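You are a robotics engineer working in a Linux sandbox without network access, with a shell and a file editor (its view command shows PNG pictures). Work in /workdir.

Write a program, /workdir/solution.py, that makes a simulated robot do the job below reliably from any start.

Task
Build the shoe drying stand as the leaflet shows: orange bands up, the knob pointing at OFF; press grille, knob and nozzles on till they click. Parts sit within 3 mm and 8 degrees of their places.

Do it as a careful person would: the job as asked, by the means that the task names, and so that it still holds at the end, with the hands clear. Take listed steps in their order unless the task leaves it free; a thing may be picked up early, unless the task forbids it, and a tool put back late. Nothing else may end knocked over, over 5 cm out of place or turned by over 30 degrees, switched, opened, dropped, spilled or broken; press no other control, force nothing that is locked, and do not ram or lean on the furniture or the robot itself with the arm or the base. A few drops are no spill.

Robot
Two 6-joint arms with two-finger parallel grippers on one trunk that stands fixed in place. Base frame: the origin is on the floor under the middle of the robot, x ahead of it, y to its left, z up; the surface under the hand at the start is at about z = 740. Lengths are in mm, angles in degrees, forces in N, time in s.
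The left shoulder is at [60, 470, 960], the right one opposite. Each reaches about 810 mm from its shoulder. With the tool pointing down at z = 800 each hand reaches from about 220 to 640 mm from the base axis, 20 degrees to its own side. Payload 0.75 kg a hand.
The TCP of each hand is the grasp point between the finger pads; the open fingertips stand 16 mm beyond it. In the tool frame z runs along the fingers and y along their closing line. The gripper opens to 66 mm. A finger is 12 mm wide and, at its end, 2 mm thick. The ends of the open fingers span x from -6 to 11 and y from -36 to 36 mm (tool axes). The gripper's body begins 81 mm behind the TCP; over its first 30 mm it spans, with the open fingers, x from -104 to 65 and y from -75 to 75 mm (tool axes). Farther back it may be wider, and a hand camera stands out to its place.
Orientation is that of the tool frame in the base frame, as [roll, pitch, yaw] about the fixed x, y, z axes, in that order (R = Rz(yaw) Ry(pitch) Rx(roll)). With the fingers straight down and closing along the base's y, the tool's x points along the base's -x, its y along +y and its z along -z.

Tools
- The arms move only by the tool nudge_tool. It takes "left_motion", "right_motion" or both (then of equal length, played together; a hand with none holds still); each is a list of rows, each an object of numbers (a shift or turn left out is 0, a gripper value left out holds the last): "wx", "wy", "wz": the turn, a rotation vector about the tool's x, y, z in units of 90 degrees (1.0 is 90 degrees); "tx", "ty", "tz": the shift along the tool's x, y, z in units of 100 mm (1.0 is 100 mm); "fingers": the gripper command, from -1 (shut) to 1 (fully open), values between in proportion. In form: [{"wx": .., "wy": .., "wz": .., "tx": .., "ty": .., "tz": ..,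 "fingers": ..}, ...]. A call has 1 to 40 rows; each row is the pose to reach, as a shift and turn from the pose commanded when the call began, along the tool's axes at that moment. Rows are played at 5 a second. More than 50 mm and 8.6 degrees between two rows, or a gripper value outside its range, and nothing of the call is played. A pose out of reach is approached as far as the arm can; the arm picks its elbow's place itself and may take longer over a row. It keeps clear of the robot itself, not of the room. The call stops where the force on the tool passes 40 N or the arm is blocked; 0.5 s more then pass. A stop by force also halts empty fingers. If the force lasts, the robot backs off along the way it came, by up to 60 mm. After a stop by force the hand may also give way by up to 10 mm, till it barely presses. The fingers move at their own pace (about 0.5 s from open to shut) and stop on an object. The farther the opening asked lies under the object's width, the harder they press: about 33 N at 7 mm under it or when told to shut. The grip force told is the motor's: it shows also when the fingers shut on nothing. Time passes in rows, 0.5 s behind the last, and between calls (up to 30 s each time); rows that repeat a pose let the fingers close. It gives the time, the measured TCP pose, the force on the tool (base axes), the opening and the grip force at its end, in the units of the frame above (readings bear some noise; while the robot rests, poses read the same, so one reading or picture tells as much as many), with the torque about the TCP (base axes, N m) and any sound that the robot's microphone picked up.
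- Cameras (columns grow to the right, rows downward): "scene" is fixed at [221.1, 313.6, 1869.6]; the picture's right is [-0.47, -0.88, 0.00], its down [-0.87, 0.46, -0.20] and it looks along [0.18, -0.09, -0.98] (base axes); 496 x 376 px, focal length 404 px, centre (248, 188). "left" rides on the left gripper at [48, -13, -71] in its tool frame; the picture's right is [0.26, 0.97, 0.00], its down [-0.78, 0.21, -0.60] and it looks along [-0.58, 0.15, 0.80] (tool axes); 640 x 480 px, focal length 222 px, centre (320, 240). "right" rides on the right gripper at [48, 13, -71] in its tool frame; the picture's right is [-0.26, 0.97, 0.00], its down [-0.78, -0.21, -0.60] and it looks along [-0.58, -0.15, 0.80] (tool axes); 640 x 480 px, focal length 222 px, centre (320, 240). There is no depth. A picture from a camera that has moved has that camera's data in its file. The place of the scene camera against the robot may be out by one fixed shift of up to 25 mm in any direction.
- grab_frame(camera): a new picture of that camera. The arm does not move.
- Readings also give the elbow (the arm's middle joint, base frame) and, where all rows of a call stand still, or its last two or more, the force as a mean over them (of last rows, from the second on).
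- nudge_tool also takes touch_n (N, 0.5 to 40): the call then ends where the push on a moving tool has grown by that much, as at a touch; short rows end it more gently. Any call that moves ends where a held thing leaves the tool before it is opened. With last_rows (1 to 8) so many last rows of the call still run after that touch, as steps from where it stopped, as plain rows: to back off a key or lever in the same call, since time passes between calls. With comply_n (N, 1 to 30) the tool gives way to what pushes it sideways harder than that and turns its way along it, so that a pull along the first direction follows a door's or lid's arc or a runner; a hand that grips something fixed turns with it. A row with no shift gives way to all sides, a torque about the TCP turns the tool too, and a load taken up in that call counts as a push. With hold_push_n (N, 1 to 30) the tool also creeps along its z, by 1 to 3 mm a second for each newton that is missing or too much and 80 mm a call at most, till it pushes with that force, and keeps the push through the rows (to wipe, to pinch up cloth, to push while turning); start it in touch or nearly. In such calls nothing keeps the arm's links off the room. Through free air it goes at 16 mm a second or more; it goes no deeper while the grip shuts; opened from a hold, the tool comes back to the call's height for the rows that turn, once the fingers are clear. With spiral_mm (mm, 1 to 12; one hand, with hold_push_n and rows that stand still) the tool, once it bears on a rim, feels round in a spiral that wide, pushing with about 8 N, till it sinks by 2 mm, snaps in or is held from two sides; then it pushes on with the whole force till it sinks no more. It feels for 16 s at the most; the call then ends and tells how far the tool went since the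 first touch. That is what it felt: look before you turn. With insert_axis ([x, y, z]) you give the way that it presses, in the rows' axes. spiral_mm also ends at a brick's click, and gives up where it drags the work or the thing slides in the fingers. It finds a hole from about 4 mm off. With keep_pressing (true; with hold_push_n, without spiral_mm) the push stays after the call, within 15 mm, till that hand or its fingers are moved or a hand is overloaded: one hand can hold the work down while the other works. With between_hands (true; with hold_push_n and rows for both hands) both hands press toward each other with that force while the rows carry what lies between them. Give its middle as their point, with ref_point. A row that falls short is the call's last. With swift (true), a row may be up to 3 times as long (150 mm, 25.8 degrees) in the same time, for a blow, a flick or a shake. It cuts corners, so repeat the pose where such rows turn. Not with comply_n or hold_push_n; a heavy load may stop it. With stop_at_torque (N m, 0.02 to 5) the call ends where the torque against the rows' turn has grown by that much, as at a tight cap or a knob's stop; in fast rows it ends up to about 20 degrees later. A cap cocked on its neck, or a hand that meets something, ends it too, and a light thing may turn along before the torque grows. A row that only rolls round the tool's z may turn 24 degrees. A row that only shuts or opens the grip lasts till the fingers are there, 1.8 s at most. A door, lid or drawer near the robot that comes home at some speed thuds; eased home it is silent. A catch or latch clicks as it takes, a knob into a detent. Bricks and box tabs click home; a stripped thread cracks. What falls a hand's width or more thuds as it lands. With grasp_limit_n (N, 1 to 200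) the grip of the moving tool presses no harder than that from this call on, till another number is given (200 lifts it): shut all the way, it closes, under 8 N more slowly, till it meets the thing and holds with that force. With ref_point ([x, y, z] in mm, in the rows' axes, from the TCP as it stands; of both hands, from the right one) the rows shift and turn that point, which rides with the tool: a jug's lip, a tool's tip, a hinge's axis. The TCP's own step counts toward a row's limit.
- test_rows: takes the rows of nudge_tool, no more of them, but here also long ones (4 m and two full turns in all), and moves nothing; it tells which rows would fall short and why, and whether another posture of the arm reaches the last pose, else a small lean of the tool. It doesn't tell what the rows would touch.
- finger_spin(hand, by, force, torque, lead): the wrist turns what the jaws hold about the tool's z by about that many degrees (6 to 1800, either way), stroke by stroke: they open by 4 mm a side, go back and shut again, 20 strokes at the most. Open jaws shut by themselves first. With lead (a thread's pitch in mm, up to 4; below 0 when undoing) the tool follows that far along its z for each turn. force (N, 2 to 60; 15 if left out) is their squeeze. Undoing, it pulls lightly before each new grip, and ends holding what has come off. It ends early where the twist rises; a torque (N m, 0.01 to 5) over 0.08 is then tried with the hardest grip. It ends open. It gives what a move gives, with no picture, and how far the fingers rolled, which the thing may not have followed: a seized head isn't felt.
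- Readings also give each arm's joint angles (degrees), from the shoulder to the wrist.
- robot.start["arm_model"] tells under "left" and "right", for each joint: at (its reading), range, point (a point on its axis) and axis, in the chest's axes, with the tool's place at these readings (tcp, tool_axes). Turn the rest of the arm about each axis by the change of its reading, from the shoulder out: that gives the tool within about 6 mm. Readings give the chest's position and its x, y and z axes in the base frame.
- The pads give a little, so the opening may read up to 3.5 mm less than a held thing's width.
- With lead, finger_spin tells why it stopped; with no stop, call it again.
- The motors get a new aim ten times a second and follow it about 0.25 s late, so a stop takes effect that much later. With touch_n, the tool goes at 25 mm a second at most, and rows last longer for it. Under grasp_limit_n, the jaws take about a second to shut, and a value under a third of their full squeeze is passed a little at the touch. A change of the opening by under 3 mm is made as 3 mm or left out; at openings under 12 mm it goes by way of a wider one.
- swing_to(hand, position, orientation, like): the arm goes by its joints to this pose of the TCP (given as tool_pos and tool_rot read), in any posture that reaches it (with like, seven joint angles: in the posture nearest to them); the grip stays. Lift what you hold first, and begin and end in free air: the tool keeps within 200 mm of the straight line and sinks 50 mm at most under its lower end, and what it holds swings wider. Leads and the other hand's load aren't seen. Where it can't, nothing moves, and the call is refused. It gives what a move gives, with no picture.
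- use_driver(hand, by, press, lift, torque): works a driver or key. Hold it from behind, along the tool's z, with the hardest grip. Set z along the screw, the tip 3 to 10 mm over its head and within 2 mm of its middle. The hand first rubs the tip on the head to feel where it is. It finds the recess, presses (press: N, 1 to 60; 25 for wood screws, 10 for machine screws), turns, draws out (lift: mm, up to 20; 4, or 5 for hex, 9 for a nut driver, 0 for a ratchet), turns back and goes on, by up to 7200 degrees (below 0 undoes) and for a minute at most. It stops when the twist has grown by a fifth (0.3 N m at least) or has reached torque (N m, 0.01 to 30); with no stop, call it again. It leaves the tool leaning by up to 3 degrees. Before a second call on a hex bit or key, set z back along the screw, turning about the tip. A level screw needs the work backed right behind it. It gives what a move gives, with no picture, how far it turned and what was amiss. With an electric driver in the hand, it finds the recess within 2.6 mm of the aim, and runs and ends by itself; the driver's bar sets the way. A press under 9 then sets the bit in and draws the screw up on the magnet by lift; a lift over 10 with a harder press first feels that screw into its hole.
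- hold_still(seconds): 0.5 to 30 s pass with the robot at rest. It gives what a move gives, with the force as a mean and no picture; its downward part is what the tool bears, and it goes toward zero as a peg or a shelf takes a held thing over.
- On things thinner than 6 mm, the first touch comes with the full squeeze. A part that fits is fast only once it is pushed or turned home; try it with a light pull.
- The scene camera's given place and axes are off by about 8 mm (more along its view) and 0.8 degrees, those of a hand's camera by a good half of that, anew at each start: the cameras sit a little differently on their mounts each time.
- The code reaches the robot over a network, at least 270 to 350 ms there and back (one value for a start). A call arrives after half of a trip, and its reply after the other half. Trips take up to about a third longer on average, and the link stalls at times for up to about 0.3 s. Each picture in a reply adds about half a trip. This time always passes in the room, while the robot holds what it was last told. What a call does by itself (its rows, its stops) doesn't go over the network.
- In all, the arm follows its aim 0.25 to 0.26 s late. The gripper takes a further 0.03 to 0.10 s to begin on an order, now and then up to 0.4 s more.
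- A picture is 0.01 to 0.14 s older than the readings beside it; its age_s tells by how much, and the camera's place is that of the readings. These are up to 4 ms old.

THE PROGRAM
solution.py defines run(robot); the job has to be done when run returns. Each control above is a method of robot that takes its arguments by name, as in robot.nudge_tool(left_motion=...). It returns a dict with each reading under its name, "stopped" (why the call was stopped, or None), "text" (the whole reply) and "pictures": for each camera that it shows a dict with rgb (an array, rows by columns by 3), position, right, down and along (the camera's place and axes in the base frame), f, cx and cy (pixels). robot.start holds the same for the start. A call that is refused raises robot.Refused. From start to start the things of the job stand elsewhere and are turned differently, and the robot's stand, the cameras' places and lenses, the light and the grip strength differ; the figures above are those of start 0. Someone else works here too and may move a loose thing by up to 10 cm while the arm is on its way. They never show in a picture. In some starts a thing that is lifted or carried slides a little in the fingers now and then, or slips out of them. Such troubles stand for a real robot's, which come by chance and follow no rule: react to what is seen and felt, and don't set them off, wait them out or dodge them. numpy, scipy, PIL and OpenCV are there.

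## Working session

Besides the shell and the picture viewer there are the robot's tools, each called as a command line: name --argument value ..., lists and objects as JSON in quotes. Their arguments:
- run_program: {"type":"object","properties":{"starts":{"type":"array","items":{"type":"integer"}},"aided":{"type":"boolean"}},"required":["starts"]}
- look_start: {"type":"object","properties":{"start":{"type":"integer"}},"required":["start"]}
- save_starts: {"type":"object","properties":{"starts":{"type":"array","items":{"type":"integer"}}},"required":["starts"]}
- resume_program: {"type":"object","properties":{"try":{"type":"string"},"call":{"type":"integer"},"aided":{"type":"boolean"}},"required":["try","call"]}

Start 0 reads:
t: 0.0
left_tool_pos: [344.0, 236.6, 1035.4]
left_tool_rot: [179.5, -0.7, -180.0]
left_wrist_force: [-0.7, 0.6, -0.5]
left_torque: [0.02, 0.0, -0.01]
left_finger_gap: 65.9
left_finger_force: 0.0
left_joint angles: [39.4, 2.3, 0.0, 91.9, 0.1, 86.6, 39.3]
left_elbow: [114.8, 425.0, 1257.0]
right_tool_pos: [345.5, -71.2, 1029.4]
right_tool_rot: [-179.2, -0.5, -179.7]
right_wrist_force: [0.0, -0.3, 0.5]
right_torque: [-0.01, 0.0, -0.04]
right_finger_gap: 65.9
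right_finger_force: 0.0
right_joint angles: [54.4, 28.5, 0.0, 55.0, 0.0, 97.4, 54.0]
right_elbow: [174.0, -311.0, 1195.0]
chest position: [0.0, -0.2, 960.1]
chest axes: [[1.0, 0.0004, 0.0], [-0.0004, 1.0, 0.0], [0.0, 0.0, 1.0]]
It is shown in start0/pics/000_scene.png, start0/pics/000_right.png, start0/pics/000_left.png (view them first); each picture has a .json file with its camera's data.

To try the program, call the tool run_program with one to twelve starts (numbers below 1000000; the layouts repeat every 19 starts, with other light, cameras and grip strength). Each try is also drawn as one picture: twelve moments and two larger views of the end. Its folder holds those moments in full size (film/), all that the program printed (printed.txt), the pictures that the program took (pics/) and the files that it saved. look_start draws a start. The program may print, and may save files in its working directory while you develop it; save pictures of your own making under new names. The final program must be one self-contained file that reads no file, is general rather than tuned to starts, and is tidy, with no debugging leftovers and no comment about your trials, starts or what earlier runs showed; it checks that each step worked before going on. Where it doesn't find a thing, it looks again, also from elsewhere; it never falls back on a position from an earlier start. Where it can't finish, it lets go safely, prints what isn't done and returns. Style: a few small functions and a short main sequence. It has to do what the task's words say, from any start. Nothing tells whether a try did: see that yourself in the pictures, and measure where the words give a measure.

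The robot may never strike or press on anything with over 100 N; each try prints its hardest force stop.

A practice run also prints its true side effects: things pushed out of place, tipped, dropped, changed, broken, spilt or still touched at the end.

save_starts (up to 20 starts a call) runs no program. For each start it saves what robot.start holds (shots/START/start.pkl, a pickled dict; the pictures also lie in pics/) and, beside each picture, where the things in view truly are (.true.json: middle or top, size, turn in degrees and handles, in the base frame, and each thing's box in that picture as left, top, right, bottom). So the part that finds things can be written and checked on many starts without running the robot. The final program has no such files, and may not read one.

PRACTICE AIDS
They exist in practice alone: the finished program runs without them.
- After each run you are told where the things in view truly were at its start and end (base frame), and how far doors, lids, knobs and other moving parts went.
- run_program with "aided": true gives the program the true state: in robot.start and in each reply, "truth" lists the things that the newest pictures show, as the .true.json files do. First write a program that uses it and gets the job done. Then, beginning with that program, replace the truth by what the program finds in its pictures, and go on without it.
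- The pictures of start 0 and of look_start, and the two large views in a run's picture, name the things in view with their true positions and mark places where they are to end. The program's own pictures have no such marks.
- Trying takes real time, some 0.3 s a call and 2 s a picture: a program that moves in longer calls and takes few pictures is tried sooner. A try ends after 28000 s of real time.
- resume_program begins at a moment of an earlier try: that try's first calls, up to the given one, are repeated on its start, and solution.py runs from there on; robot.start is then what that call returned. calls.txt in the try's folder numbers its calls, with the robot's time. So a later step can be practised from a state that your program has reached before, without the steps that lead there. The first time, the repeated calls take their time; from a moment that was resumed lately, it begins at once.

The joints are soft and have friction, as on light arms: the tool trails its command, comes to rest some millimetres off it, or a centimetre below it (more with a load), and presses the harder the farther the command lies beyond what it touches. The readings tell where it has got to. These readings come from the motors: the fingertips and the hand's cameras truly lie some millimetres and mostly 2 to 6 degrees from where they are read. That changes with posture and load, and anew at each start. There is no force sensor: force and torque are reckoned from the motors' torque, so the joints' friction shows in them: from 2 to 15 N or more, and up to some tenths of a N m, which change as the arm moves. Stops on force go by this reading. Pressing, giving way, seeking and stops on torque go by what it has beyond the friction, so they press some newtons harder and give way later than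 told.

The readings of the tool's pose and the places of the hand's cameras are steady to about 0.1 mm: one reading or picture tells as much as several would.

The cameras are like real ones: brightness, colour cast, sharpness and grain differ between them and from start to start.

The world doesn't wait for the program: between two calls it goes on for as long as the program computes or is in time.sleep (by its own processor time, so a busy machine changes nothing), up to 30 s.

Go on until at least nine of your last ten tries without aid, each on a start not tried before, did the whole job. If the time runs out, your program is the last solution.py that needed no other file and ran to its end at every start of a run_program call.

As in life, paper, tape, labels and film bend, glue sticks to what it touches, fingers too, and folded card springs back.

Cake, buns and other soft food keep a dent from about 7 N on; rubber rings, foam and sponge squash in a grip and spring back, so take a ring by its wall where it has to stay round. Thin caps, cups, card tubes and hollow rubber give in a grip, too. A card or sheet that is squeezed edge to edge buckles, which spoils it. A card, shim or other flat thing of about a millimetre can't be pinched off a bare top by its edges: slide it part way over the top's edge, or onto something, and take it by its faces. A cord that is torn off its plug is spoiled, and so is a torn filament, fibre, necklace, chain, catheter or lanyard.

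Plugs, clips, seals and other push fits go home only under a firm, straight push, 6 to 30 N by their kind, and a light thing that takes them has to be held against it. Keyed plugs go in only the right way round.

```bash
cd /workdir; ls -laR . | head -50; cat start0/pics/*.json; nproc; free -g; python3 -c "import cv2, scipy, numpy, sys; print(cv2.__version__, scipy.__version__, numpy.__version__, sys.version)"
```

```text
.:
total 16
drwxr-xr-x  4 agent agent 4096 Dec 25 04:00 .
drwxr-xr-x 22 root  root  4096 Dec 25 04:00 ..
drwxr-xr-x  2 agent agent 4096 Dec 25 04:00 pics
drwxr-xr-x  3 agent agent 4096 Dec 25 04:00 start0

./pics:
total 8
drwxr-xr-x 2 agent agent 4096 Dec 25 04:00 .
drwxr-xr-x 4 agent agent 4096 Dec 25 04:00 ..

./start0:
total 12
drwxr-xr-x 3 agent agent 4096 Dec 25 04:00 .
drwxr-xr-x 4 agent agent 4096 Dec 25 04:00 ..
drwxr-xr-x 2 agent agent 4096 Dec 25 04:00 pics

./start0/pics:
total 1120
drwxr-xr-x 2 agent agent   4096 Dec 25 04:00 .
drwxr-xr-x 3 agent agent   4096 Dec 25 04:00 ..
-rw-r--r-- 1 agent agent    195 Jan  1  1970 000_left.json
-rw-r--r-- 1 agent agent 434179 Jan  1  1970 000_left.png
-rw-r--r-- 1 agent agent    198 Jan  1  1970 000_right.json
-rw-r--r-- 1 agent agent 385216 Jan  1  1970 000_right.png
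-rw-r--r-- 1 agent agent    197 Jan  1  1970 000_scene.json
-rw-r--r-- 1 agent agent 296953 Jan  1  1970 000_scene.png
{"position": [296.9, 222.9, 1107.0], "right": [-0.2539, 0.9672, 0.0091], "down": [0.7837, 0.2002, 0.5879], "along": [0.5667, 0.1564, -0.809], "f": 222.2, "cx": 320.0, "cy": 240.0, "age_s": 0.102}{"position": [298.3, -58.1, 1100.7], "right": [0.2514, 0.9678, -0.0171], "down": [0.7824, -0.1928, 0.5922], "along": [0.5698, -0.1623, -0.8056], "f": 222.2, "cx": 320.0, "cy": 240.0, "age_s": 0.096}{"position": [221.1, 313.6, 1869.6], "right": [-0.4682, -0.8836, 0.0], "down": [-0.8654, 0.4586, -0.2018], "along": [0.1783, -0.0945, -0.9794], "f": 403.7, "cx": 248.0, "cy": 188.0, "age_s": 0.113}2
               total        used        free      shared  buff/cache   available
Mem:               3           0           3           0           0           3
Swap:              0           0           0
4.12.0 1.16.1 2.3.5 3.13.15 (main, Aug  5 2026, 12:25:43) [GCC 15.3.0]
```

View /workdir/start0/pics/000_scene.png

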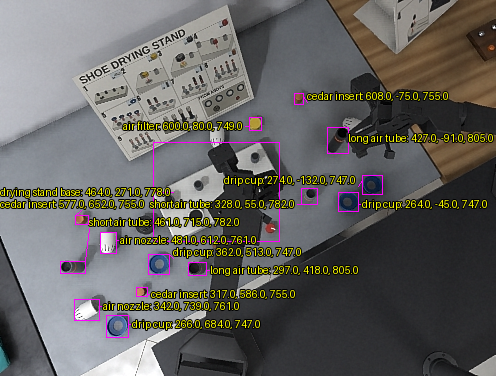

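View /workdir/start0/pics/000_right.png

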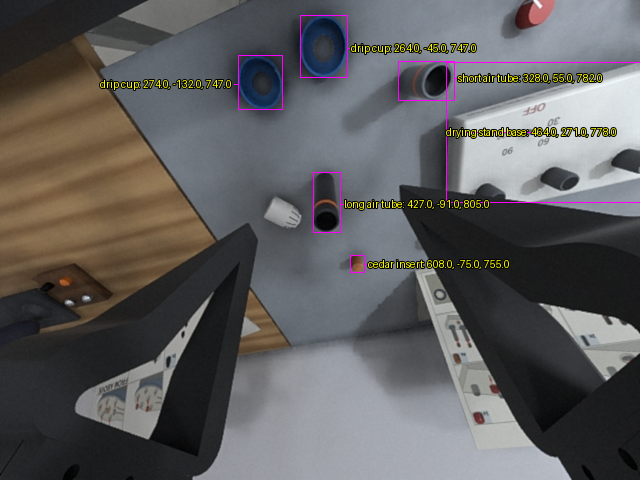

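View /workdir/start0/pics/000_left.png

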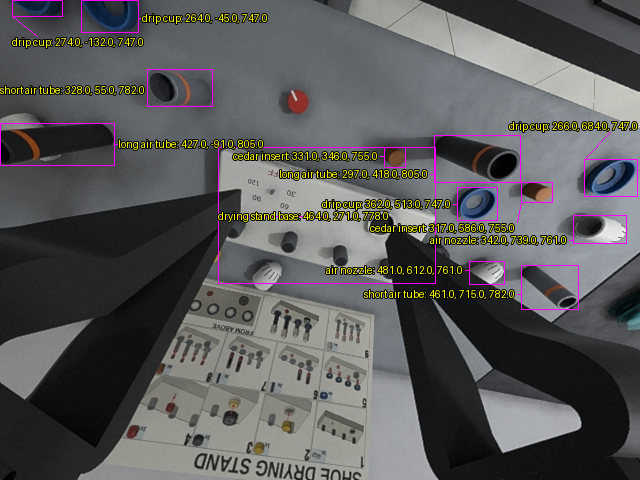

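save_starts --starts '[0,1,2,3,4,5,6,7,8,9,10,11,12,13,14,15,16,17,18]'

```text
shots/0: start.pkl, pics/000_scene.true.json, pics/000_right.true.json, pics/000_left.true.json
shots/1: start.pkl, pics/000_scene.true.json, pics/000_right.true.json, pics/000_left.true.json
shots/2: start.pkl, pics/000_scene.true.json, pics/000_right.true.json, pics/000_left.true.json
shots/3: start.pkl, pics/000_scene.true.json, pics/000_right.true.json, pics/000_left.true.json
shots/4: start.pkl, pics/000_scene.true.json, pics/000_right.true.json, pics/000_left.true.json
shots/5: start.pkl, pics/000_scene.true.json, pics/000_right.true.json, pics/000_left.true.json
shots/6: start.pkl, pics/000_scene.true.json, pics/000_right.true.json, pics/000_left.true.json
shots/7: start.pkl, pics/000_scene.true.json, pics/000_right.true.json, pics/000_left.true.json
shots/8: start.pkl, pics/000_scene.true.json, pics/000_right.true.json, pics/000_left.true.json
shots/9: start.pkl, pics/000_scene.true.json, pics/000_right.true.json, pics/000_left.true.json
shots/10: start.pkl, pics/000_scene.true.json, pics/000_right.true.json, pics/000_left.true.json
shots/11: start.pkl, pics/000_scene.true.json, pics/000_right.true.json, pics/000_left.true.json
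shots/12: start.pkl, pics/000_scene.true.json, pics/000_right.true.json, pics/000_left.true.json
shots/13: start.pkl, pics/000_scene.true.json, pics/000_right.true.json, pics/000_left.true.json
shots/14: start.pkl, pics/000_scene.true.json, pics/000_right.true.json, pics/000_left.true.json
shots/15: start.pkl, pics/000_scene.true.json, pics/000_right.true.json, pics/000_left.true.json
shots/16: start.pkl, pics/000_scene.true.json, pics/000_right.true.json, pics/000_left.true.json
shots/17: start.pkl, pics/000_scene.true.json, pics/000_right.true.json, pics/000_left.true.json
shots/18: start.pkl, pics/000_scene.true.json, pics/000_right.true.json, pics/000_left.true.json
```

look_start --start 1

```text
t: 0.0
left_tool_pos: [341.1, 88.2, 968.9]
left_tool_rot: [179.2, -0.5, 179.7]
left_wrist_force: [-0.5, 0.9, -0.1]
left_torque: [0.02, 0.05, -0.02]
left_finger_gap: 66.0
left_finger_force: 0.1
left_joint angles: [53.7, 24.9, 0.0, 72.5, 0.0, 83.6, 53.3]
left_elbow: [167.0, 324.9, 1206.8]
right_tool_pos: [314.3, -160.1, 1037.5]
right_tool_rot: [-179.5, -0.5, -179.7]
right_wrist_force: [0.2, -0.9, -0.1]
right_torque: [-0.02, -0.01, 0.0]
right_finger_gap: 66.0
right_finger_force: 0.1
right_joint angles: [50.6, 8.6, 0.0, 83.5, 0.1, 88.7, 50.2]
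right_elbow: [126.0, -390.0, 1248.1]
chest position: [-0.1, -0.0, 959.8]
chest axes: [[1.0, 0.0, 0.0], [0.0, 1.0, 0.0], [0.0, 0.0, 1.0]]
pictures: runs/002_start1/pics/000_scene.png, runs/002_start1/pics/000_right.png, runs/002_start1/pics/000_left.png
```

```bash
cd /workdir; ls -R shots/0 runs; python3 -c "
import json
for c in ['scene','left','right']:
    d=json.load(open(f'shots/0/pics/000_{c}.true.json'))
    print(c)
    if isinstance(d,list):
        for x in d: print('  ',x)
    else: print(d)
import pickle
s=pickle.load(open('shots/0/start.pkl','rb'))
for k,v in s.items():
    if k!='pictures': print(k,':',v)
for k,v in s['pictures'].items(): print(k,{a:(b if a!='rgb' else b.shape) for a,b in v.items()})
"
```

```text
runs:
002_start1

runs/002_start1:
pics

runs/002_start1/pics:
000_left.json
000_left.png
000_right.json
000_right.png
000_scene.json
000_scene.png

shots/0:
pics
start.pkl

shots/0/pics:
000_left.json
000_left.png
000_left.true.json
000_right.json
000_right.png
000_right.true.json
000_scene.json
000_scene.png
000_scene.true.json
scene
{'time_s': 0.0, 'things': [{'name': 'drying stand base', 'centre': [464.0, 271.0, 778.0], 'size': [340.0, 150.0, 77.0], 'yaw': -91.0, 'tilt': 0, 'foot_top_z': [740.0, 817.0], 'box': [153, 142, 279, 241]}, {'name': 'drip cup', 'centre': [362.0, 513.0, 747.0], 'size': [56.0, 56.0, 15.0], 'yaw': -163.0, 'tilt': 0, 'foot_top_z': [740.0, 755.0], 'box': [148, 254, 169, 274]}, {'name': 'short air tube', 'centre': [328.0, 55.0, 782.0], 'size': [32.0, 30.0, 85.0], 'yaw': -122.0, 'tilt': 0, 'foot_top_z': [740.0, 825.0], 'box': [301, 188, 317, 204]}, {'name': 'cedar insert', 'centre': [317.0, 586.0, 755.0], 'size': [24.0, 24.0, 30.0], 'yaw': -146.0, 'tilt': 0, 'foot_top_z': [740.0, 770.0], 'box': [136, 287, 147, 296]}, {'name':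 'drip cup', 'centre': [264.0, -45.0, 747.0], 'size': [56.0, 56.0, 15.0], 'yaw': 151.0, 'tilt': 0, 'foot_top_z': [740.0, 755.0], 'box': [338, 192, 358, 211]}, {'name': 'short air tube', 'centre': [461.0, 715.0, 782.0], 'size': [32.0, 30.0, 85.0], 'yaw': -129.0, 'tilt': 0, 'foot_top_z': [740.0, 825.0], 'box': [60, 261, 85, 273]}, {'name': 'cedar insert', 'centre': [577.0, 652.0, 755.0], 'size': [24.0, 24.0, 30.0], 'yaw': -171.0, 'tilt': 0, 'foot_top_z': [740.0, 770.0], 'box': [75, 215, 88, 224]}, {'name': 'drip cup', 'centre': [266.0, 684.0, 747.0], 'size': [56.0, 56.0, 15.0], 'yaw': -121.0, 'tilt': 0, 'foot_top_z': [740.0, 755.0], 'box': [106, 315, 128, 337]}, {'name': 'long air tube', 'centre': [427.0, -91.0, 805.0], 'size': [32.0, 30.0, 130.0], 'yaw': 32.0, 'tilt': 0, 'foot_top_z': [740.0, 870.0], 'box': [327, 127, 348, 153]}, {'name': 'cedar insert', 'centre': [331.0, 346.0, 755.0], 'size': [24.0, 24.0, 30.0], 'yaw': 2.0, 'tilt': 0, 'foot_top_z': [740.0, 770.0]}, {'name': 'drip cup', 'centre': [274.0, -132.0, 747.0], 'size': [56.0, 56.0, 15.0], 'yaw': 106.0, 'tilt': 0, 'foot_top_z': [740.0, 755.0], 'box': [362, 175, 382, 194]}, {'name': 'long air tube', 'centre': [297.0, 418.0, 805.0], 'size': [32.0, 30.0, 130.0], 'yaw': -107.0, 'tilt': 0, 'foot_top_z': [740.0, 870.0], 'box': [188, 262, 206, 275]}, {'name': 'cedar insert', 'centre': [608.0, -75.0, 755.0], 'size': [24.0, 24.0, 30.0], 'yaw': 172.0, 'tilt': 0, 'foot_top_z': [740.0, 770.0], 'box': [294, 93, 303, 104]}, {'name': 'air filter', 'centre': [600.0, 80.0, 749.0], 'size': [36.0, 36.0, 19.0], 'yaw': -178.0, 'tilt': 0, 'foot_top_z': [740.0, 759.0], 'box': [249, 117, 261, 130]}, {'name': 'air nozzle', 'centre': [342.0, 739.0, 761.0], 'size': [41.0, 41.0, 58.0], 'yaw': 91.0, 'tilt': 90, 'foot_top_z': [740.0, 781.0],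 'box': [74, 299, 99, 320]}, {'name': 'air nozzle', 'centre': [481.0, 612.0, 761.0], 'size': [41.0, 41.0, 58.0], 'yaw': 152.0, 'tilt': 90, 'foot_top_z': [740.0, 781.0], 'box': [100, 232, 116, 253]}]}
left
{'time_s': 0.0, 'things': [{'name': 'drying stand base', 'centre': [464.0, 271.0, 778.0], 'size': [340.0, 150.0, 77.0], 'yaw': -91.0, 'tilt': 0, 'foot_top_z': [740.0, 817.0], 'box': [218, 147, 435, 283]}, {'name': 'drip cup', 'centre': [362.0, 513.0, 747.0], 'size': [56.0, 56.0, 15.0], 'yaw': -163.0, 'tilt': 0, 'foot_top_z': [740.0, 755.0], 'box': [457, 187, 497, 220]}, {'name': 'short air tube', 'centre': [328.0, 55.0, 782.0], 'size': [32.0, 30.0, 85.0], 'yaw': -122.0, 'tilt': 0, 'foot_top_z': [740.0, 825.0], 'box': [147, 69, 212, 106]}, {'name': 'cedar insert', 'centre': [317.0, 586.0, 755.0], 'size': [24.0, 24.0, 30.0], 'yaw': -146.0, 'tilt': 0, 'foot_top_z': [740.0, 770.0], 'box': [521, 182, 552, 202]}, {'name': 'drip cup', 'centre': [264.0, -45.0, 747.0], 'size': [56.0, 56.0, 15.0], 'yaw': 151.0, 'tilt': 0, 'foot_top_z': [740.0, 755.0], 'box': [81, 0, 138, 32]}, {'name': 'short air tube', 'centre': [461.0, 715.0, 782.0], 'size': [32.0, 30.0, 85.0], 'yaw': -129.0, 'tilt': 0, 'foot_top_z': [740.0, 825.0], 'box': [521, 265, 578, 309]}, {'name': 'cedar insert', 'centre': [577.0, 652.0, 755.0], 'size': [24.0, 24.0, 30.0], 'yaw': -171.0, 'tilt': 0, 'foot_top_z': [740.0, 770.0]}, {'name': 'drip cup', 'centre': [266.0, 684.0, 747.0], 'size': [56.0, 56.0, 15.0], 'yaw': -121.0, 'tilt': 0, 'foot_top_z': [740.0, 755.0], 'box': [584, 159, 637, 196]}, {'name': 'long air tube', 'centre': [427.0, -91.0, 805.0], 'size': [32.0, 30.0, 130.0], 'yaw': 32.0, 'tilt': 0, 'foot_top_z': [740.0, 870.0], 'box': [0, 123, 114, 165]}, {'name': 'cedar insert', 'centre': [331.0, 346.0, 755.0], 'size':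 [24.0, 24.0, 30.0], 'yaw': 2.0, 'tilt': 0, 'foot_top_z': [740.0, 770.0], 'box': [384, 147, 405, 167]}, {'name': 'drip cup', 'centre': [274.0, -132.0, 747.0], 'size': [56.0, 56.0, 15.0], 'yaw': 106.0, 'tilt': 0, 'foot_top_z': [740.0, 755.0], 'box': [12, 0, 62, 16]}, {'name': 'long air tube', 'centre': [297.0, 418.0, 805.0], 'size': [32.0, 30.0, 130.0], 'yaw': -107.0, 'tilt': 0, 'foot_top_z': [740.0, 870.0], 'box': [434, 135, 520, 182]}, {'name': 'cedar insert', 'centre': [608.0, -75.0, 755.0], 'size': [24.0, 24.0, 30.0], 'yaw': 172.0, 'tilt': 0, 'foot_top_z': [740.0, 770.0]}, {'name': 'air filter', 'centre': [600.0, 80.0, 749.0], 'size': [36.0, 36.0, 19.0], 'yaw': -178.0, 'tilt': 0, 'foot_top_z': [740.0, 759.0]}, {'name': 'air nozzle', 'centre': [342.0, 739.0, 761.0], 'size': [41.0, 41.0, 58.0], 'yaw': 91.0, 'tilt': 90, 'foot_top_z': [740.0, 781.0], 'box': [573, 215, 626, 243]}, {'name': 'air nozzle', 'centre': [481.0, 612.0, 761.0], 'size': [41.0, 41.0, 58.0], 'yaw': 152.0, 'tilt': 90, 'foot_top_z': [740.0, 781.0], 'box': [469, 261, 504, 284]}]}
right
{'time_s': 0.0, 'things': [{'name': 'drying stand base', 'centre': [464.0, 271.0, 778.0], 'size': [340.0, 150.0, 77.0], 'yaw': -91.0, 'tilt': 0, 'foot_top_z': [740.0, 817.0], 'box': [446, 62, 640, 202]}, {'name': 'drip cup', 'centre': [362.0, 513.0, 747.0], 'size': [56.0, 56.0, 15.0], 'yaw': -163.0, 'tilt': 0, 'foot_top_z': [740.0, 755.0]}, {'name': 'short air tube', 'centre': [328.0, 55.0, 782.0], 'size': [32.0, 30.0, 85.0], 'yaw': -122.0, 'tilt': 0, 'foot_top_z': [740.0, 825.0], 'box': [398, 61, 454, 100]}, {'name': 'cedar insert', 'centre': [317.0, 586.0, 755.0], 'size': [24.0, 24.0, 30.0], 'yaw': -146.0, 'tilt': 0, 'foot_top_z': [740.0, 770.0]}, {'name': 'drip cup', 'centre': [264.0, -45.0, 747.0], 'size': [56.0, 56.0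, 15.0], 'yaw': 151.0, 'tilt': 0, 'foot_top_z': [740.0, 755.0], 'box': [300, 15, 347, 77]}, {'name': 'short air tube', 'centre': [461.0, 715.0, 782.0], 'size': [32.0, 30.0, 85.0], 'yaw': -129.0, 'tilt': 0, 'foot_top_z': [740.0, 825.0]}, {'name': 'cedar insert', 'centre': [577.0, 652.0, 755.0], 'size': [24.0, 24.0, 30.0], 'yaw': -171.0, 'tilt': 0, 'foot_top_z': [740.0, 770.0]}, {'name': 'drip cup', 'centre': [266.0, 684.0, 747.0], 'size': [56.0, 56.0, 15.0], 'yaw': -121.0, 'tilt': 0, 'foot_top_z': [740.0, 755.0]}, {'name': 'long air tube', 'centre': [427.0, -91.0, 805.0], 'size': [32.0, 30.0, 130.0], 'yaw': 32.0, 'tilt': 0, 'foot_top_z': [740.0, 870.0], 'box': [313, 172, 340, 232]}, {'name': 'cedar insert', 'centre': [331.0, 346.0, 755.0], 'size': [24.0, 24.0, 30.0], 'yaw': 2.0, 'tilt': 0, 'foot_top_z': [740.0, 770.0]}, {'name': 'drip cup', 'centre': [274.0, -132.0, 747.0], 'size': [56.0, 56.0, 15.0], 'yaw': 106.0, 'tilt': 0, 'foot_top_z': [740.0, 755.0], 'box': [238, 55, 282, 109]}, {'name': 'long air tube', 'centre': [297.0, 418.0, 805.0], 'size': [32.0, 30.0, 130.0], 'yaw': -107.0, 'tilt': 0, 'foot_top_z': [740.0, 870.0]}, {'name': 'cedar insert', 'centre': [608.0, -75.0, 755.0], 'size': [24.0, 24.0, 30.0], 'yaw': 172.0, 'tilt': 0, 'foot_top_z': [740.0, 770.0], 'box': [350, 255, 364, 272]}, {'name': 'air filter', 'centre': [600.0, 80.0, 749.0], 'size': [36.0, 36.0, 19.0], 'yaw': -178.0, 'tilt': 0, 'foot_top_z': [740.0, 759.0]}, {'name': 'air nozzle', 'centre': [342.0, 739.0, 761.0], 'size': [41.0, 41.0, 58.0], 'yaw': 91.0, 'tilt': 90, 'foot_top_z': [740.0, 781.0]}, {'name': 'air nozzle', 'centre': [481.0, 612.0, 761.0], 'size': [41.0, 41.0, 58.0], 'yaw': 152.0, 'tilt': 90, 'foot_top_z': [740.0, 781.0]}]}
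stopped : None
text : t: 0.0
left_tool_pos: [344.0, 236.6, 1035.4]
left_tool_rot: [179.5, -0.7, -180.0]
left_wrist_force: [-0.7, 0.6, -0.5]
left_torque: [0.02, 0.0, -0.01]
left_finger_gap: 65.9
left_finger_force: 0.0
left_joint angles: [39.4, 2.3, 0.0, 91.9, 0.1, 86.6, 39.3]
left_elbow: [114.8, 425.0, 1257.0]
right_tool_pos: [345.5, -71.2, 1029.4]
right_tool_rot: [-179.2, -0.5, -179.7]
right_wrist_force: [0.0, -0.3, 0.5]
right_torque: [-0.01, 0.0, -0.04]
right_finger_gap: 65.9
right_finger_force: 0.0
right_joint angles: [54.4, 28.5, 0.0, 55.0, 0.0, 97.4, 54.0]
right_elbow: [174.0, -311.0, 1195.0]
chest position: [0.0, -0.2, 960.1]
chest axes: [[1.0, 0.0004, 0.0], [-0.0004, 1.0, 0.0], [0.0, 0.0, 1.0]]
t : 0.0
left_tool_pos : [344.0, 236.6, 1035.4]
left_tool_rot : [179.5, -0.7, -180.0]
left_wrist_force : [-0.7, 0.6, -0.5]
left_torque : [0.02, 0.0, -0.01]
left_finger_gap : 65.9
left_finger_force : 0.0
left_joint angles : [39.4, 2.3, 0.0, 91.9, 0.1, 86.6, 39.3]
left_elbow : [114.8, 425.0, 1257.0]
right_tool_pos : [345.5, -71.2, 1029.4]
right_tool_rot : [-179.2, -0.5, -179.7]
right_wrist_force : [0.0, -0.3, 0.5]
right_torque : [-0.01, 0.0, -0.04]
right_finger_gap : 65.9
right_finger_force : 0.0
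right_joint angles : [54.4, 28.5, 0.0, 55.0, 0.0, 97.4, 54.0]
right_elbow : [174.0, -311.0, 1195.0]
chest position : [0.0, -0.2, 960.1]
chest axes : [[1.0, 0.0004, 0.0], [-0.0004, 1.0, 0.0], [0.0, 0.0, 1.0]]
arm_model : {'left': {'at': [39.39, 2.33, 0.0, 91.93, 0.11, 86.62, 39.26], 'range': [[-175.0, 175.0], [-104.0, 70.0], [0.0, 0.0], [2.0, 178.0], [-175.0, 175.0], [-105.0, 126.0], [-175.0, 175.0]], 'point': [[60.0, 470.0, -48.0], [60.0, 470.0, 0.0], [60.0, 470.0, 0.0], [115.4, 424.5, 297.3], [269.5, 298.0, 282.5], [346.6, 234.7, 275.1], [345.3, 235.5, 170.3]], 'axis': [[0.0, 0.0, -1.0], [0.6346, 0.7729, 0.0], [0.0, 0.0, 0.0], [0.6346, 0.7729, 0.0], [-0.7707, 0.6328, 0.0742], [0.6345, 0.773, -0.0018], [0.013, -0.0083, 0.9999]], 'slides': [False, False, False, False, False, False, False], 'tcp': [344.1, 236.3, 75.3], 'tool_axes': [[-0.9999, 0.0012, 0.0122], [0.0013, 1.0, 0.0083], [-0.0122, 0.0083, -0.9999]]}, 'right': {'at': [54.4, 28.5, 0.0, 55.0, 0.01, 97.44, 54.04], 'range': [[-175.0, 175.0], [-104.0, 70.0], [0.0, 0.0], [2.0, 178.0], [-175.0, 175.0], [-105.0, 126.0], [-175.0, 175.0]], 'point': [[60.0, -470.0, -48.1], [60.0, -470.0, 0.0], [60.0, -470.0, 0.0], [173.8, -311.0, 235.2], [289.5, -149.5, 257.9], [347.3, -68.7, 269.2], [346.3, -70.1, 164.5]], 'axis': [[0.0, 0.0, 1.0], [-0.8131, 0.5821, 0.0], [0.0, 0.0, 0.0], [-0.8131, 0.5821, 0.0], [0.5783, 0.8079, 0.1132], [-0.8131, 0.5821, 0.0002], [-0.0096, -0.0132, -0.9999]], 'slides': [False, False, False, False, False, False, False], 'tcp': [345.4, -71.3, 69.5], 'tool_axes': [[-0.9999, -0.0054, 0.0089], [-0.0055, 0.9999, -0.0131], [-0.0088, -0.0132, -0.9999]]}}
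scene {'position': array([ 221.1,  313.6, 1869.6]), 'right': array([-0.4682, -0.8836,  0.    ]), 'down': array([-0.8654,  0.4586, -0.2018]), 'along': array([ 0.1783, -0.0945, -0.9794]), 'f': 403.7, 'cx': 248.0, 'cy': 188.0, 'age_s': 0.113, 'rgb': (376, 496, 3)}
right {'position': array([ 298.3,  -58.1, 1100.7]), 'right': array([ 0.2514,  0.9678, -0.0171]), 'down': array([ 0.7824, -0.1928,  0.5922]), 'along': array([ 0.5698, -0.1623, -0.8056]), 'f': 222.2, 'cx': 320.0, 'cy': 240.0, 'age_s': 0.096, 'rgb': (480, 640, 3)}
left {'position': array([ 296.9,  222.9, 1107. ]), 'right': array([-0.2539,  0.9672,  0.0091]), 'down': array([0.7837, 0.2002, 0.5879]), 'along': array([ 0.5667,  0.1564, -0.809 ]), 'f': 222.2, 'cx': 320.0, 'cy': 240.0, 'age_s': 0.102, 'rgb': (480, 640, 3)}
```

View /workdir/runs/002_start1/pics/000_scene.png

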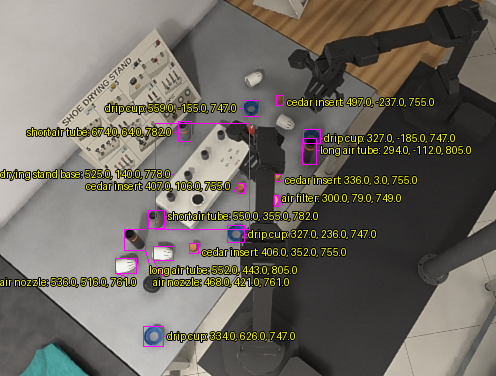

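```bash
cd /workdir; mkdir -p v; python3 -c "
import cv2,numpy as np,pickle
for i in range(19):
    s=pickle.load(open(f'shots/{i}/start.pkl','rb'))
    for c,p in s['pictures'].items():
        cv2.imwrite(f'v/s{i}_{c}.png',cv2.resize(p['rgb'][:,:,::-1],None,fx=3 if c=='scene' else 2,fy=3 if c=='scene' else 2,interpolation=cv2.INTER_CUBIC))
    print(i,s['pictures']['scene']['position'],s['pictures']['scene']['along'],s['pictures']['scene']['f'],s['pictures']['scene']['rgb'].shape,s['pictures']['left']['f'],s['left_tool_pos'],s['right_tool_pos'],s['chest position'])
s=pickle.load(open(f'shots/0/start.pkl','rb'))
im=s['pictures']['left']['rgb'][:,:,::-1]
cv2.imwrite('v/leaf0.png',cv2.resize(im[270:480,110:390][::-1,::-1],None,fx=5,fy=5,interpolation=cv2.INTER_CUBIC))
"
```

```text
0 [ 221.1  313.6 1869.6] [ 0.1783 -0.0945 -0.9794] 403.7 (376, 496, 3) 222.2 [344.0, 236.6, 1035.4] [345.5, -71.2, 1029.4] [0.0, -0.2, 960.1]
1 [  33.   515.5 2168.6] [ 0.2071 -0.2693 -0.9405] 470.7 (376, 496, 3) 222.2 [341.1, 88.2, 968.9] [314.3, -160.1, 1037.5] [-0.1, -0.0, 959.8]
2 [ 221.8  305.2 1921.5] [ 0.0956 -0.1113 -0.9892] 411.0 (376, 496, 3) 222.2 [313.1, 164.2, 1038.9] [394.8, -132.9, 969.3] [0.1, 0.1, 959.9]
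3 [ 244.4  126.7 1831.6] [ 0.1876  0.1053 -0.9766] 409.6 (376, 496, 3) 222.2 [391.4, 374.9, 1075.5] [281.4, -61.7, 1057.4] [-0.0, -0.1, 959.8]
4 [  77.   329.  1827.3] [ 0.3647 -0.1151 -0.924 ] 419.0 (376, 496, 3) 222.2 [302.2, 183.8, 1080.8] [339.6, -95.7, 1038.3] [-0.0, -0.1, 960.0]
5 [  23.2 1055.8 1415.6] [ 0.3155 -0.75   -0.5813] 377.7 (376, 496, 3) 222.2 [330.4, 124.0, 1047.7] [258.3, -129.5, 1100.9] [-0.0, -0.1, 960.1]
6 [ -75.2  358.  2129.2] [ 0.359  -0.0079 -0.9333] 516.5 (376, 496, 3) 222.2 [407.0, 433.4, 1036.2] [352.4, -12.4, 967.6] [0.1, -0.0, 960.0]
7 [ 102.9  206.7 1819. ] [ 0.3358 -0.008  -0.9419] 428.9 (376, 496, 3) 222.2 [324.9, 138.9, 1062.4] [278.5, -75.3, 1060.4] [0.0, -0.1, 959.9]
8 [-127.2  253.6 2127.7] [ 0.391  -0.1115 -0.9136] 516.5 (376, 496, 3) 222.2 [328.7, 127.3, 1009.5] [311.3, -166.3, 1050.6] [-0.1, 0.1, 959.9]
9 [ 124.2  397.9 2189.2] [ 0.2429 -0.184  -0.9525] 516.5 (376, 496, 3) 222.2 [321.4, 147.2, 1063.1] [327.1, -131.8, 1020.4] [0.1, -0.0, 960.2]
10 [ 190.3 1253.3 1714.2] [ 0.1976 -0.697  -0.6893] 516.5 (376, 496, 3) 222.2 [374.8, 183.6, 1004.8] [335.5, -107.7, 1017.5] [-0.0, 0.0, 960.0]
11 [   5.   363.3 2185.7] [ 0.2582 -0.0572 -0.9644] 516.5 (376, 496, 3) 222.2 [414.7, 359.6, 1083.8] [351.4, -28.5, 1012.3] [-0.1, -0.0, 960.1]
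12 [ 293.6  -82.5 1819. ] [ 0.167   0.1371 -0.9764] 366.0 (376, 496, 3) 222.2 [341.0, 88.1, 1014.0] [306.0, -176.5, 1076.3] [-0.2, 0.0, 960.0]
13 [  50.5  299.  2185.5] [ 0.249  -0.1586 -0.9554] 516.5 (376, 496, 3) 222.2 [329.3, 125.2, 999.7] [306.0, -176.9, 1078.1] [-0.2, 0.1, 960.0]
14 [ 210.5  391.1 1794.6] [ 0.1603 -0.2625 -0.9515] 402.4 (376, 496, 3) 222.2 [266.7, 111.4, 1073.1] [337.5, -97.9, 970.3] [-0.0, 0.0, 959.9]
15 [ 252.2  259.9 1859.8] [ 0.143  -0.0401 -0.9889] 455.6 (376, 496, 3) 222.2 [265.0, 115.9, 1086.7] [275.0, -87.2, 1070.5] [-0.1, 0.0, 960.0]
16 [ 307.4  188.3 1825.4] [ 0.0723 -0.134  -0.9883] 349.1 (376, 496, 3) 222.2 [284.4, 48.2, 1050.5] [422.9, -279.4, 1011.2] [-0.1, 0.1, 960.0]
17 [ -63.2   93.3 2108.1] [ 0.338   0.0374 -0.9404] 516.5 (376, 496, 3) 222.2 [338.5, 97.7, 969.7] [328.1, -128.8, 1015.7] [-0.1, 0.1, 959.9]
18 [  63.9  287.3 1868.8] [ 0.2945 -0.1881 -0.937 ] 388.1 (376, 496, 3) 222.2 [339.3, 94.9, 1027.7] [330.3, -123.2, 1033.1] [-0.1, 0.1, 960.0]
```

View /workdir/v/leaf0.png

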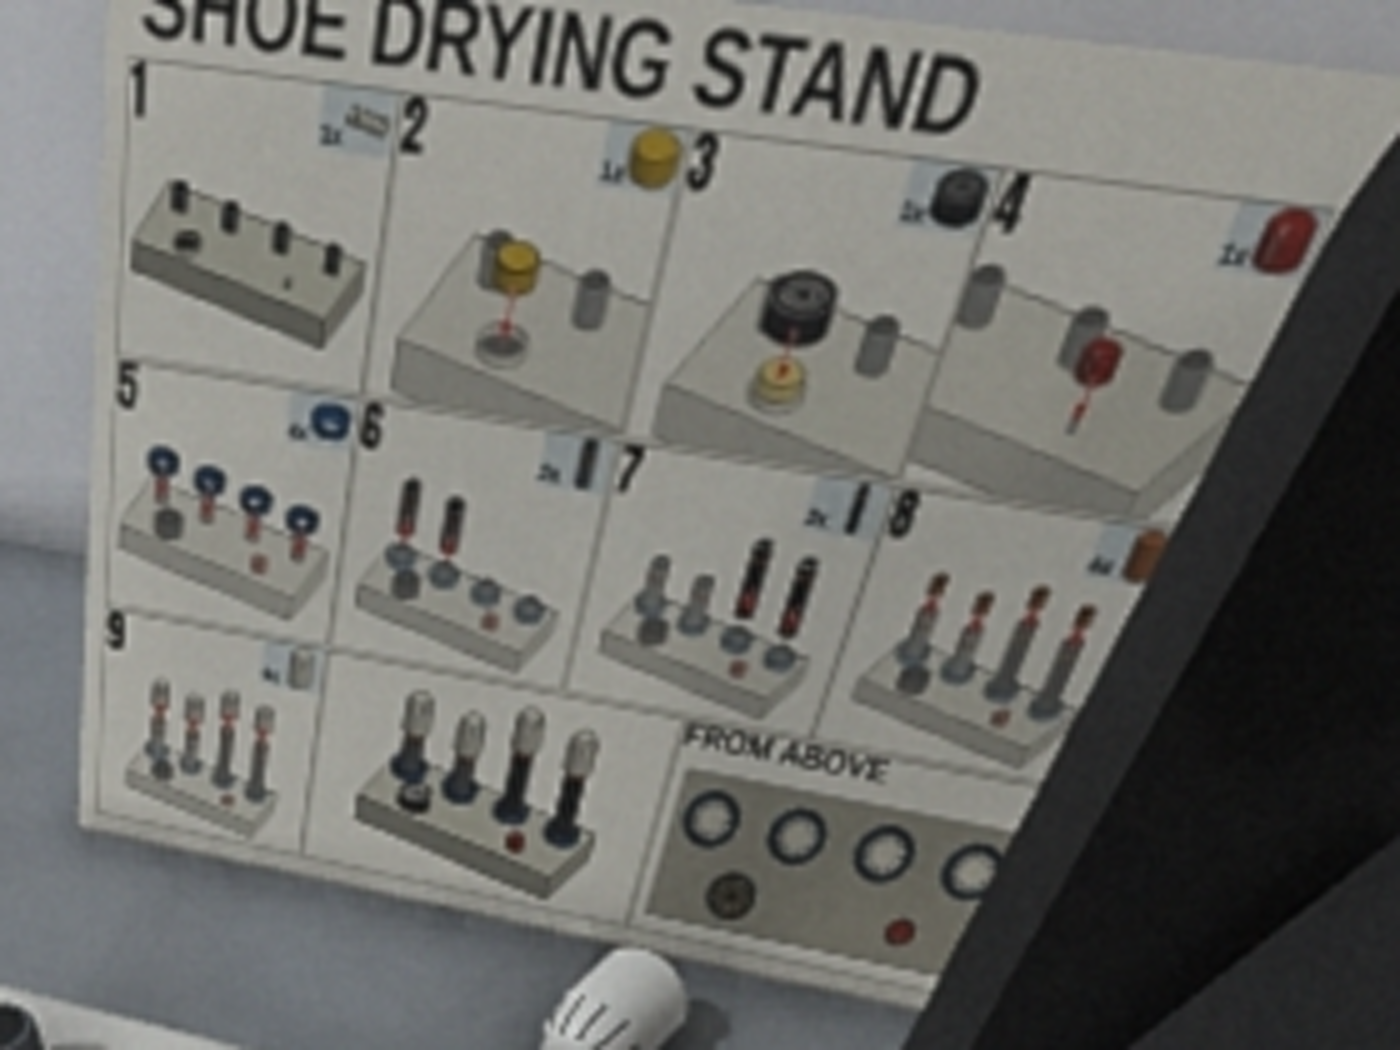

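View /workdir/v/s0_scene.png

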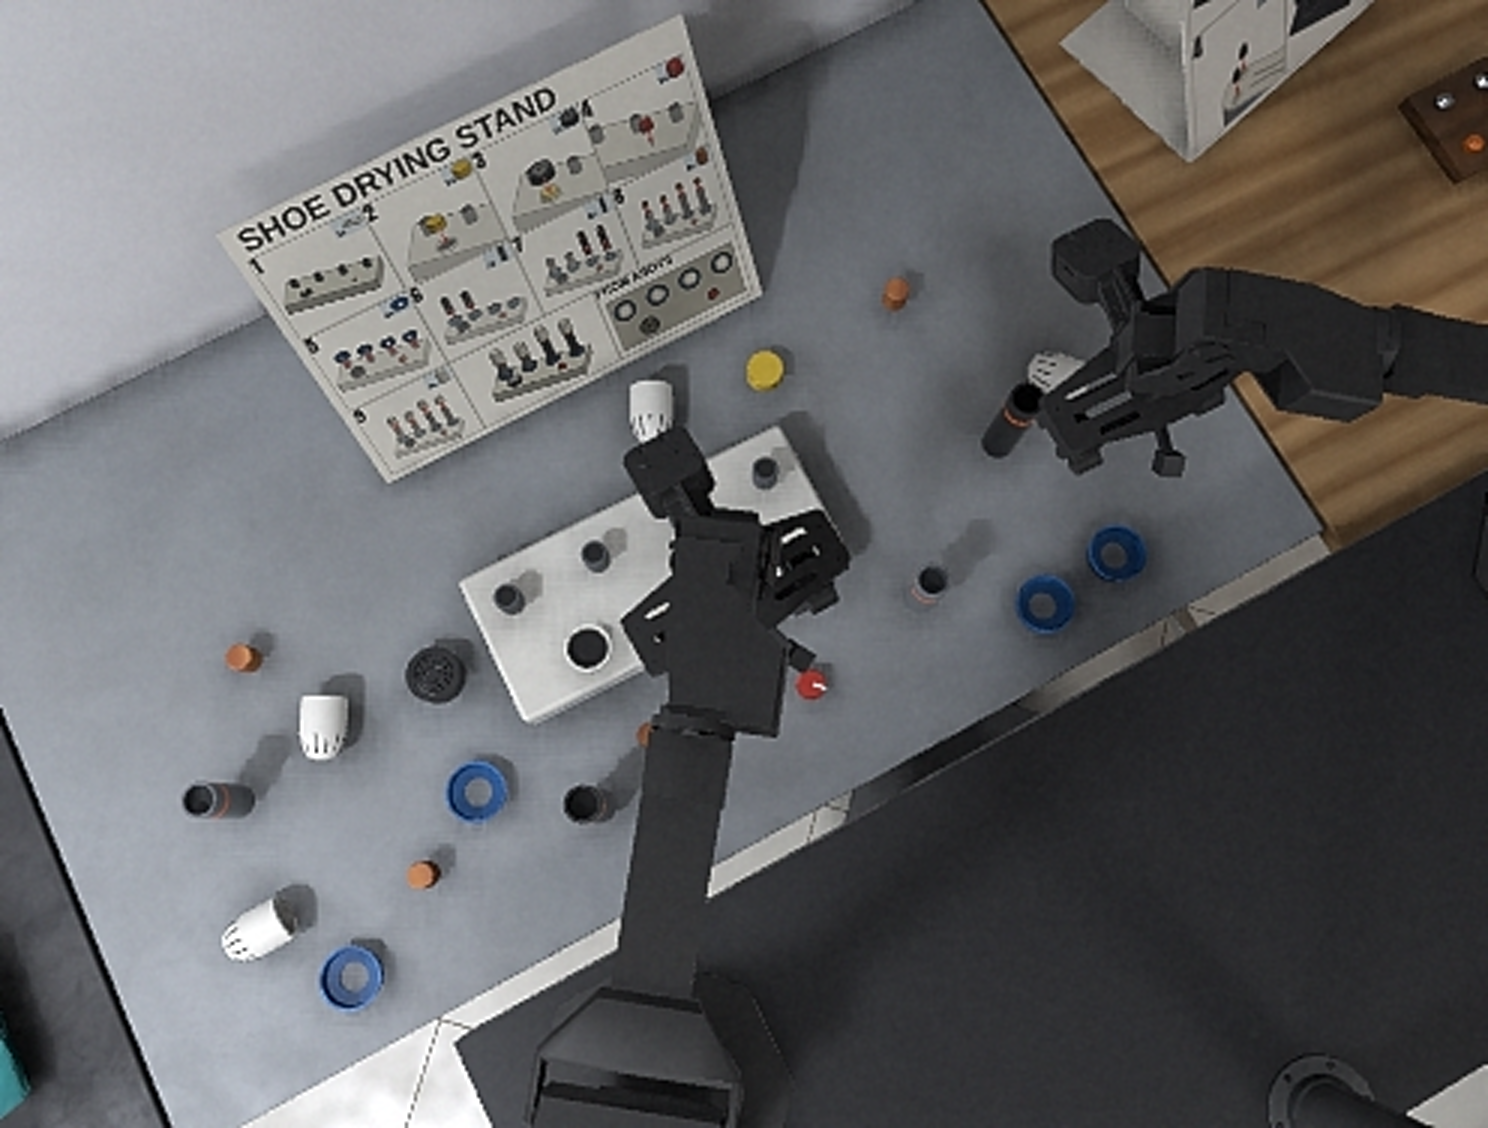

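```bash
cd /workdir; python3 -c "
import cv2,numpy as np,pickle
ims=[]
for i in range(19):
    s=pickle.load(open(f'shots/{i}/start.pkl','rb'))
    im=cv2.resize(s['pictures']['scene']['rgb'][:,:,::-1],None,fx=1.6,fy=1.6,interpolation=cv2.INTER_CUBIC)
    cv2.putText(im,str(i),(10,30),0,1,(0,255,255),2)
    ims.append(im)
ims.append(ims[0]*0)
for k in range(5):
    g=ims[4*k:4*k+4]
    cv2.imwrite(f'v/m{k}.png',np.vstack([np.hstack(g[:2]),np.hstack(g[2:])]))
import json
for i in range(19):
    T={}
    for c in ['scene','left','right']:
        for t in json.load(open(f'shots/{i}/pics/000_{c}.true.json'))['things']:
            T[(t['name'],tuple(t['centre']))]=t
    print('start',i)
    for k,t in sorted(T.items()): print('   ',t['name'],t['centre'],t['size'],t['yaw'],t['tilt'],{a:b for a,b in t.items() if a not in('name','centre','size','yaw','tilt','box','foot_top_z')}) if i<3 else None
    from collections import Counter
    print(Counter(k[0] for k in T), [ (t['centre'],t['yaw']) for k,t in T.items() if 'base' in k[0]])
"
```

```text
start 0
    air filter [600.0, 80.0, 749.0] [36.0, 36.0, 19.0] -178.0 0 {}
    air nozzle [342.0, 739.0, 761.0] [41.0, 41.0, 58.0] 91.0 90 {}
    air nozzle [481.0, 612.0, 761.0] [41.0, 41.0, 58.0] 152.0 90 {}
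    cedar insert [317.0, 586.0, 755.0] [24.0, 24.0, 30.0] -146.0 0 {}
    cedar insert [331.0, 346.0, 755.0] [24.0, 24.0, 30.0] 2.0 0 {}
    cedar insert [577.0, 652.0, 755.0] [24.0, 24.0, 30.0] -171.0 0 {}
    cedar insert [608.0, -75.0, 755.0] [24.0, 24.0, 30.0] 172.0 0 {}
    drip cup [264.0, -45.0, 747.0] [56.0, 56.0, 15.0] 151.0 0 {}
    drip cup [266.0, 684.0, 747.0] [56.0, 56.0, 15.0] -121.0 0 {}
    drip cup [274.0, -132.0, 747.0] [56.0, 56.0, 15.0] 106.0 0 {}
    drip cup [362.0, 513.0, 747.0] [56.0, 56.0, 15.0] -163.0 0 {}
    drying stand base [464.0, 271.0, 778.0] [340.0, 150.0, 77.0] -91.0 0 {}
    long air tube [297.0, 418.0, 805.0] [32.0, 30.0, 130.0] -107.0 0 {}
    long air tube [427.0, -91.0, 805.0] [32.0, 30.0, 130.0] 32.0 0 {}
    short air tube [328.0, 55.0, 782.0] [32.0, 30.0, 85.0] -122.0 0 {}
    short air tube [461.0, 715.0, 782.0] [32.0, 30.0, 85.0] -129.0 0 {}
Counter({'drip cup': 4, 'cedar insert': 4, 'short air tube': 2, 'long air tube': 2, 'air nozzle': 2, 'drying stand base': 1, 'air filter': 1}) [([464.0, 271.0, 778.0], -91.0)]
start 1
    air filter [300.0, 79.0, 749.0] [36.0, 36.0, 19.0] 102.0 0 {}
    air nozzle [468.0, 421.0, 761.0] [41.0, 41.0, 58.0] -148.0 90 {}
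    air nozzle [536.0, 516.0, 761.0] [41.0, 41.0, 58.0] -131.0 90 {}
    cedar insert [336.0, 3.0, 755.0] [24.0, 24.0, 30.0] -63.0 0 {}
    cedar insert [406.0, 352.0, 755.0] [24.0, 24.0, 30.0] 61.0 0 {}
    cedar insert [407.0, 106.0, 755.0] [24.0, 24.0, 30.0] -161.0 0 {}
    cedar insert [497.0, -237.0, 755.0] [24.0, 24.0, 30.0] 123.0 0 {}
    drip cup [327.0, -185.0, 747.0] [56.0, 56.0, 15.0] 28.0 0 {}
    drip cup [327.0, 236.0, 747.0] [56.0, 56.0, 15.0] -109.0 0 {}
    drip cup [334.0, 626.0, 747.0] [56.0, 56.0, 15.0] -149.0 0 {}
    drip cup [559.0, -155.0, 747.0] [56.0, 56.0, 15.0] -91.0 0 {}
    drying stand base [525.0, 140.0, 778.0] [340.0, 150.0, 77.0] -89.0 0 {}
    long air tube [294.0, -112.0, 805.0] [32.0, 30.0, 130.0] 98.0 0 {}
    long air tube [552.0, 443.0, 805.0] [32.0, 30.0, 130.0] -166.0 0 {}
    short air tube [550.0, 355.0, 782.0] [32.0, 30.0, 85.0] 125.0 0 {}
    short air tube [674.0, 64.0, 782.0] [32.0, 30.0, 85.0] 48.0 0 {}
Counter({'drip cup': 4, 'cedar insert': 4, 'short air tube': 2, 'long air tube': 2, 'air nozzle': 2, 'drying stand base': 1, 'air filter': 1}) [([525.0, 140.0, 778.0], -89.0)]
start 2
    air filter [470.0, 440.0, 749.0] [36.0, 36.0, 19.0] 111.0 0 {}
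    air nozzle [317.0, 652.0, 761.0] [41.0, 41.0, 58.0] -66.0 90 {}
    air nozzle [377.0, 470.0, 761.0] [41.0, 41.0, 58.0] -87.0 90 {}
    cedar insert [348.0, -245.0, 755.0] [24.0, 24.0, 30.0] 79.0 0 {}
    cedar insert [512.0, 504.0, 755.0] [24.0, 24.0, 30.0] -153.0 0 {}
    cedar insert [560.0, -205.0, 755.0] [24.0, 24.0, 30.0] 152.0 0 {}
    cedar insert [599.0, 628.0, 755.0] [24.0, 24.0, 30.0] 20.0 0 {}
    drip cup [290.0, 429.0, 747.0] [56.0, 56.0, 15.0] -145.0 0 {}
    drip cup [311.0, 554.0, 747.0] [56.0, 56.0, 15.0] -164.0 0 {}
    drip cup [356.0, -38.0, 747.0] [56.0, 56.0, 15.0] 172.0 0 {}
    drip cup [474.0, -54.0, 747.0] [56.0, 56.0, 15.0] 113.0 0 {}
    drying stand base [498.0, 207.0, 778.0] [340.0, 150.0, 77.0] -95.0 0 {}
    long air tube [313.0, 26.0, 805.0] [32.0, 30.0, 130.0] 5.0 0 {}
    long air tube [443.0, 746.0, 805.0] [32.0, 30.0, 130.0] -84.0 0 {}
    short air tube [330.0, 226.0, 782.0] [32.0, 30.0, 85.0] -132.0 0 {}
    short air tube [667.0, 330.0, 782.0] [32.0, 30.0, 85.0] -36.0 0 {}
Counter({'drip cup': 4, 'cedar insert': 4, 'short air tube': 2, 'long air tube': 2, 'air nozzle': 2, 'drying stand base': 1, 'air filter': 1}) [([498.0, 207.0, 778.0], -95.0)]
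start 3
Counter({'drip cup': 4, 'cedar insert': 4, 'short air tube': 2, 'long air tube': 2, 'air nozzle': 2, 'drying stand base': 1, 'air filter': 1}) [([563.0, 275.0, 778.0], -90.0)]
start 4
Counter({'drip cup': 4, 'cedar insert': 4, 'short air tube': 2, 'long air tube': 2, 'air nozzle': 2, 'drying stand base': 1, 'air filter': 1}) [([582.0, 221.0, 778.0], 74.0)]
start 5
Counter({'drip cup': 4, 'cedar insert': 4, 'short air tube': 2, 'long air tube': 2, 'air nozzle': 2, 'drying stand base': 1, 'air filter': 1}) [([447.0, 240.0, 778.0], 87.0)]
start 6
Counter({'drip cup': 4, 'cedar insert': 4, 'short air tube': 2, 'long air tube': 2, 'air nozzle': 2, 'drying stand base': 1, 'air filter': 1}) [([484.0, 319.0, 778.0], -88.0)]
start 7
Counter({'drip cup': 4, 'cedar insert': 4, 'short air tube': 2, 'long air tube': 2, 'air nozzle': 2, 'drying stand base': 1, 'air filter': 1}) [([501.0, 234.0, 778.0], -93.0)]
start 8
Counter({'drip cup': 4, 'cedar insert': 4, 'short air tube': 2, 'long air tube': 2, 'air nozzle': 2, 'drying stand base': 1, 'air filter': 1}) [([577.0, 181.0, 778.0], -80.0)]
start 9
Counter({'drip cup': 4, 'cedar insert': 4, 'short air tube': 2, 'long air tube': 2, 'air nozzle': 2, 'drying stand base': 1, 'air filter': 1}) [([513.0, 225.0, 778.0], -90.0)]
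start 10
Counter({'drip cup': 4, 'cedar insert': 4, 'short air tube': 2, 'long air tube': 2, 'air nozzle': 2, 'drying stand base': 1, 'air filter': 1}) [([552.0, 261.0, 778.0], 85.0)]
start 11
Counter({'drip cup': 4, 'cedar insert': 4, 'short air tube': 2, 'long air tube': 2, 'air nozzle': 2, 'drying stand base': 1, 'air filter': 1}) [([511.0, 277.0, 778.0], -104.0)]
start 12
Counter({'drip cup': 4, 'cedar insert': 4, 'short air tube': 2, 'long air tube': 2, 'air nozzle': 2, 'drying stand base': 1, 'air filter': 1}) [([550.0, 125.0, 778.0], -84.0)]
start 13
Counter({'drip cup': 4, 'cedar insert': 4, 'short air tube': 2, 'long air tube': 2, 'air nozzle': 2, 'drying stand base': 1, 'air filter': 1}) [([560.0, 129.0, 778.0], -71.0)]
start 14
Counter({'drip cup': 4, 'cedar insert': 4, 'short air tube': 2, 'long air tube': 2, 'air nozzle': 2, 'drying stand base': 1, 'air filter': 1}) [([560.0, 132.0, 778.0], 65.0)]
start 15
Counter({'drip cup': 4, 'cedar insert': 4, 'short air tube': 2, 'long air tube': 2, 'air nozzle': 2, 'drying stand base': 1, 'air filter': 1}) [([529.0, 210.0, 778.0], -94.0)]
start 16
Counter({'drip cup': 4, 'cedar insert': 4, 'short air tube': 2, 'long air tube': 2, 'air nozzle': 2, 'drying stand base': 1, 'air filter': 1}) [([520.0, 114.0, 778.0], -92.0)]
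start 17
Counter({'drip cup': 4, 'cedar insert': 4, 'short air tube': 2, 'long air tube': 2, 'air nozzle': 2, 'drying stand base': 1, 'air filter': 1}) [([513.0, 175.0, 778.0], -90.0)]
start 18
Counter({'drip cup': 4, 'cedar insert': 4, 'short air tube': 2, 'long air tube': 2, 'air nozzle': 2, 'drying stand base': 1, 'air filter': 1}) [([547.0, 79.0, 778.0], -92.0)]
```

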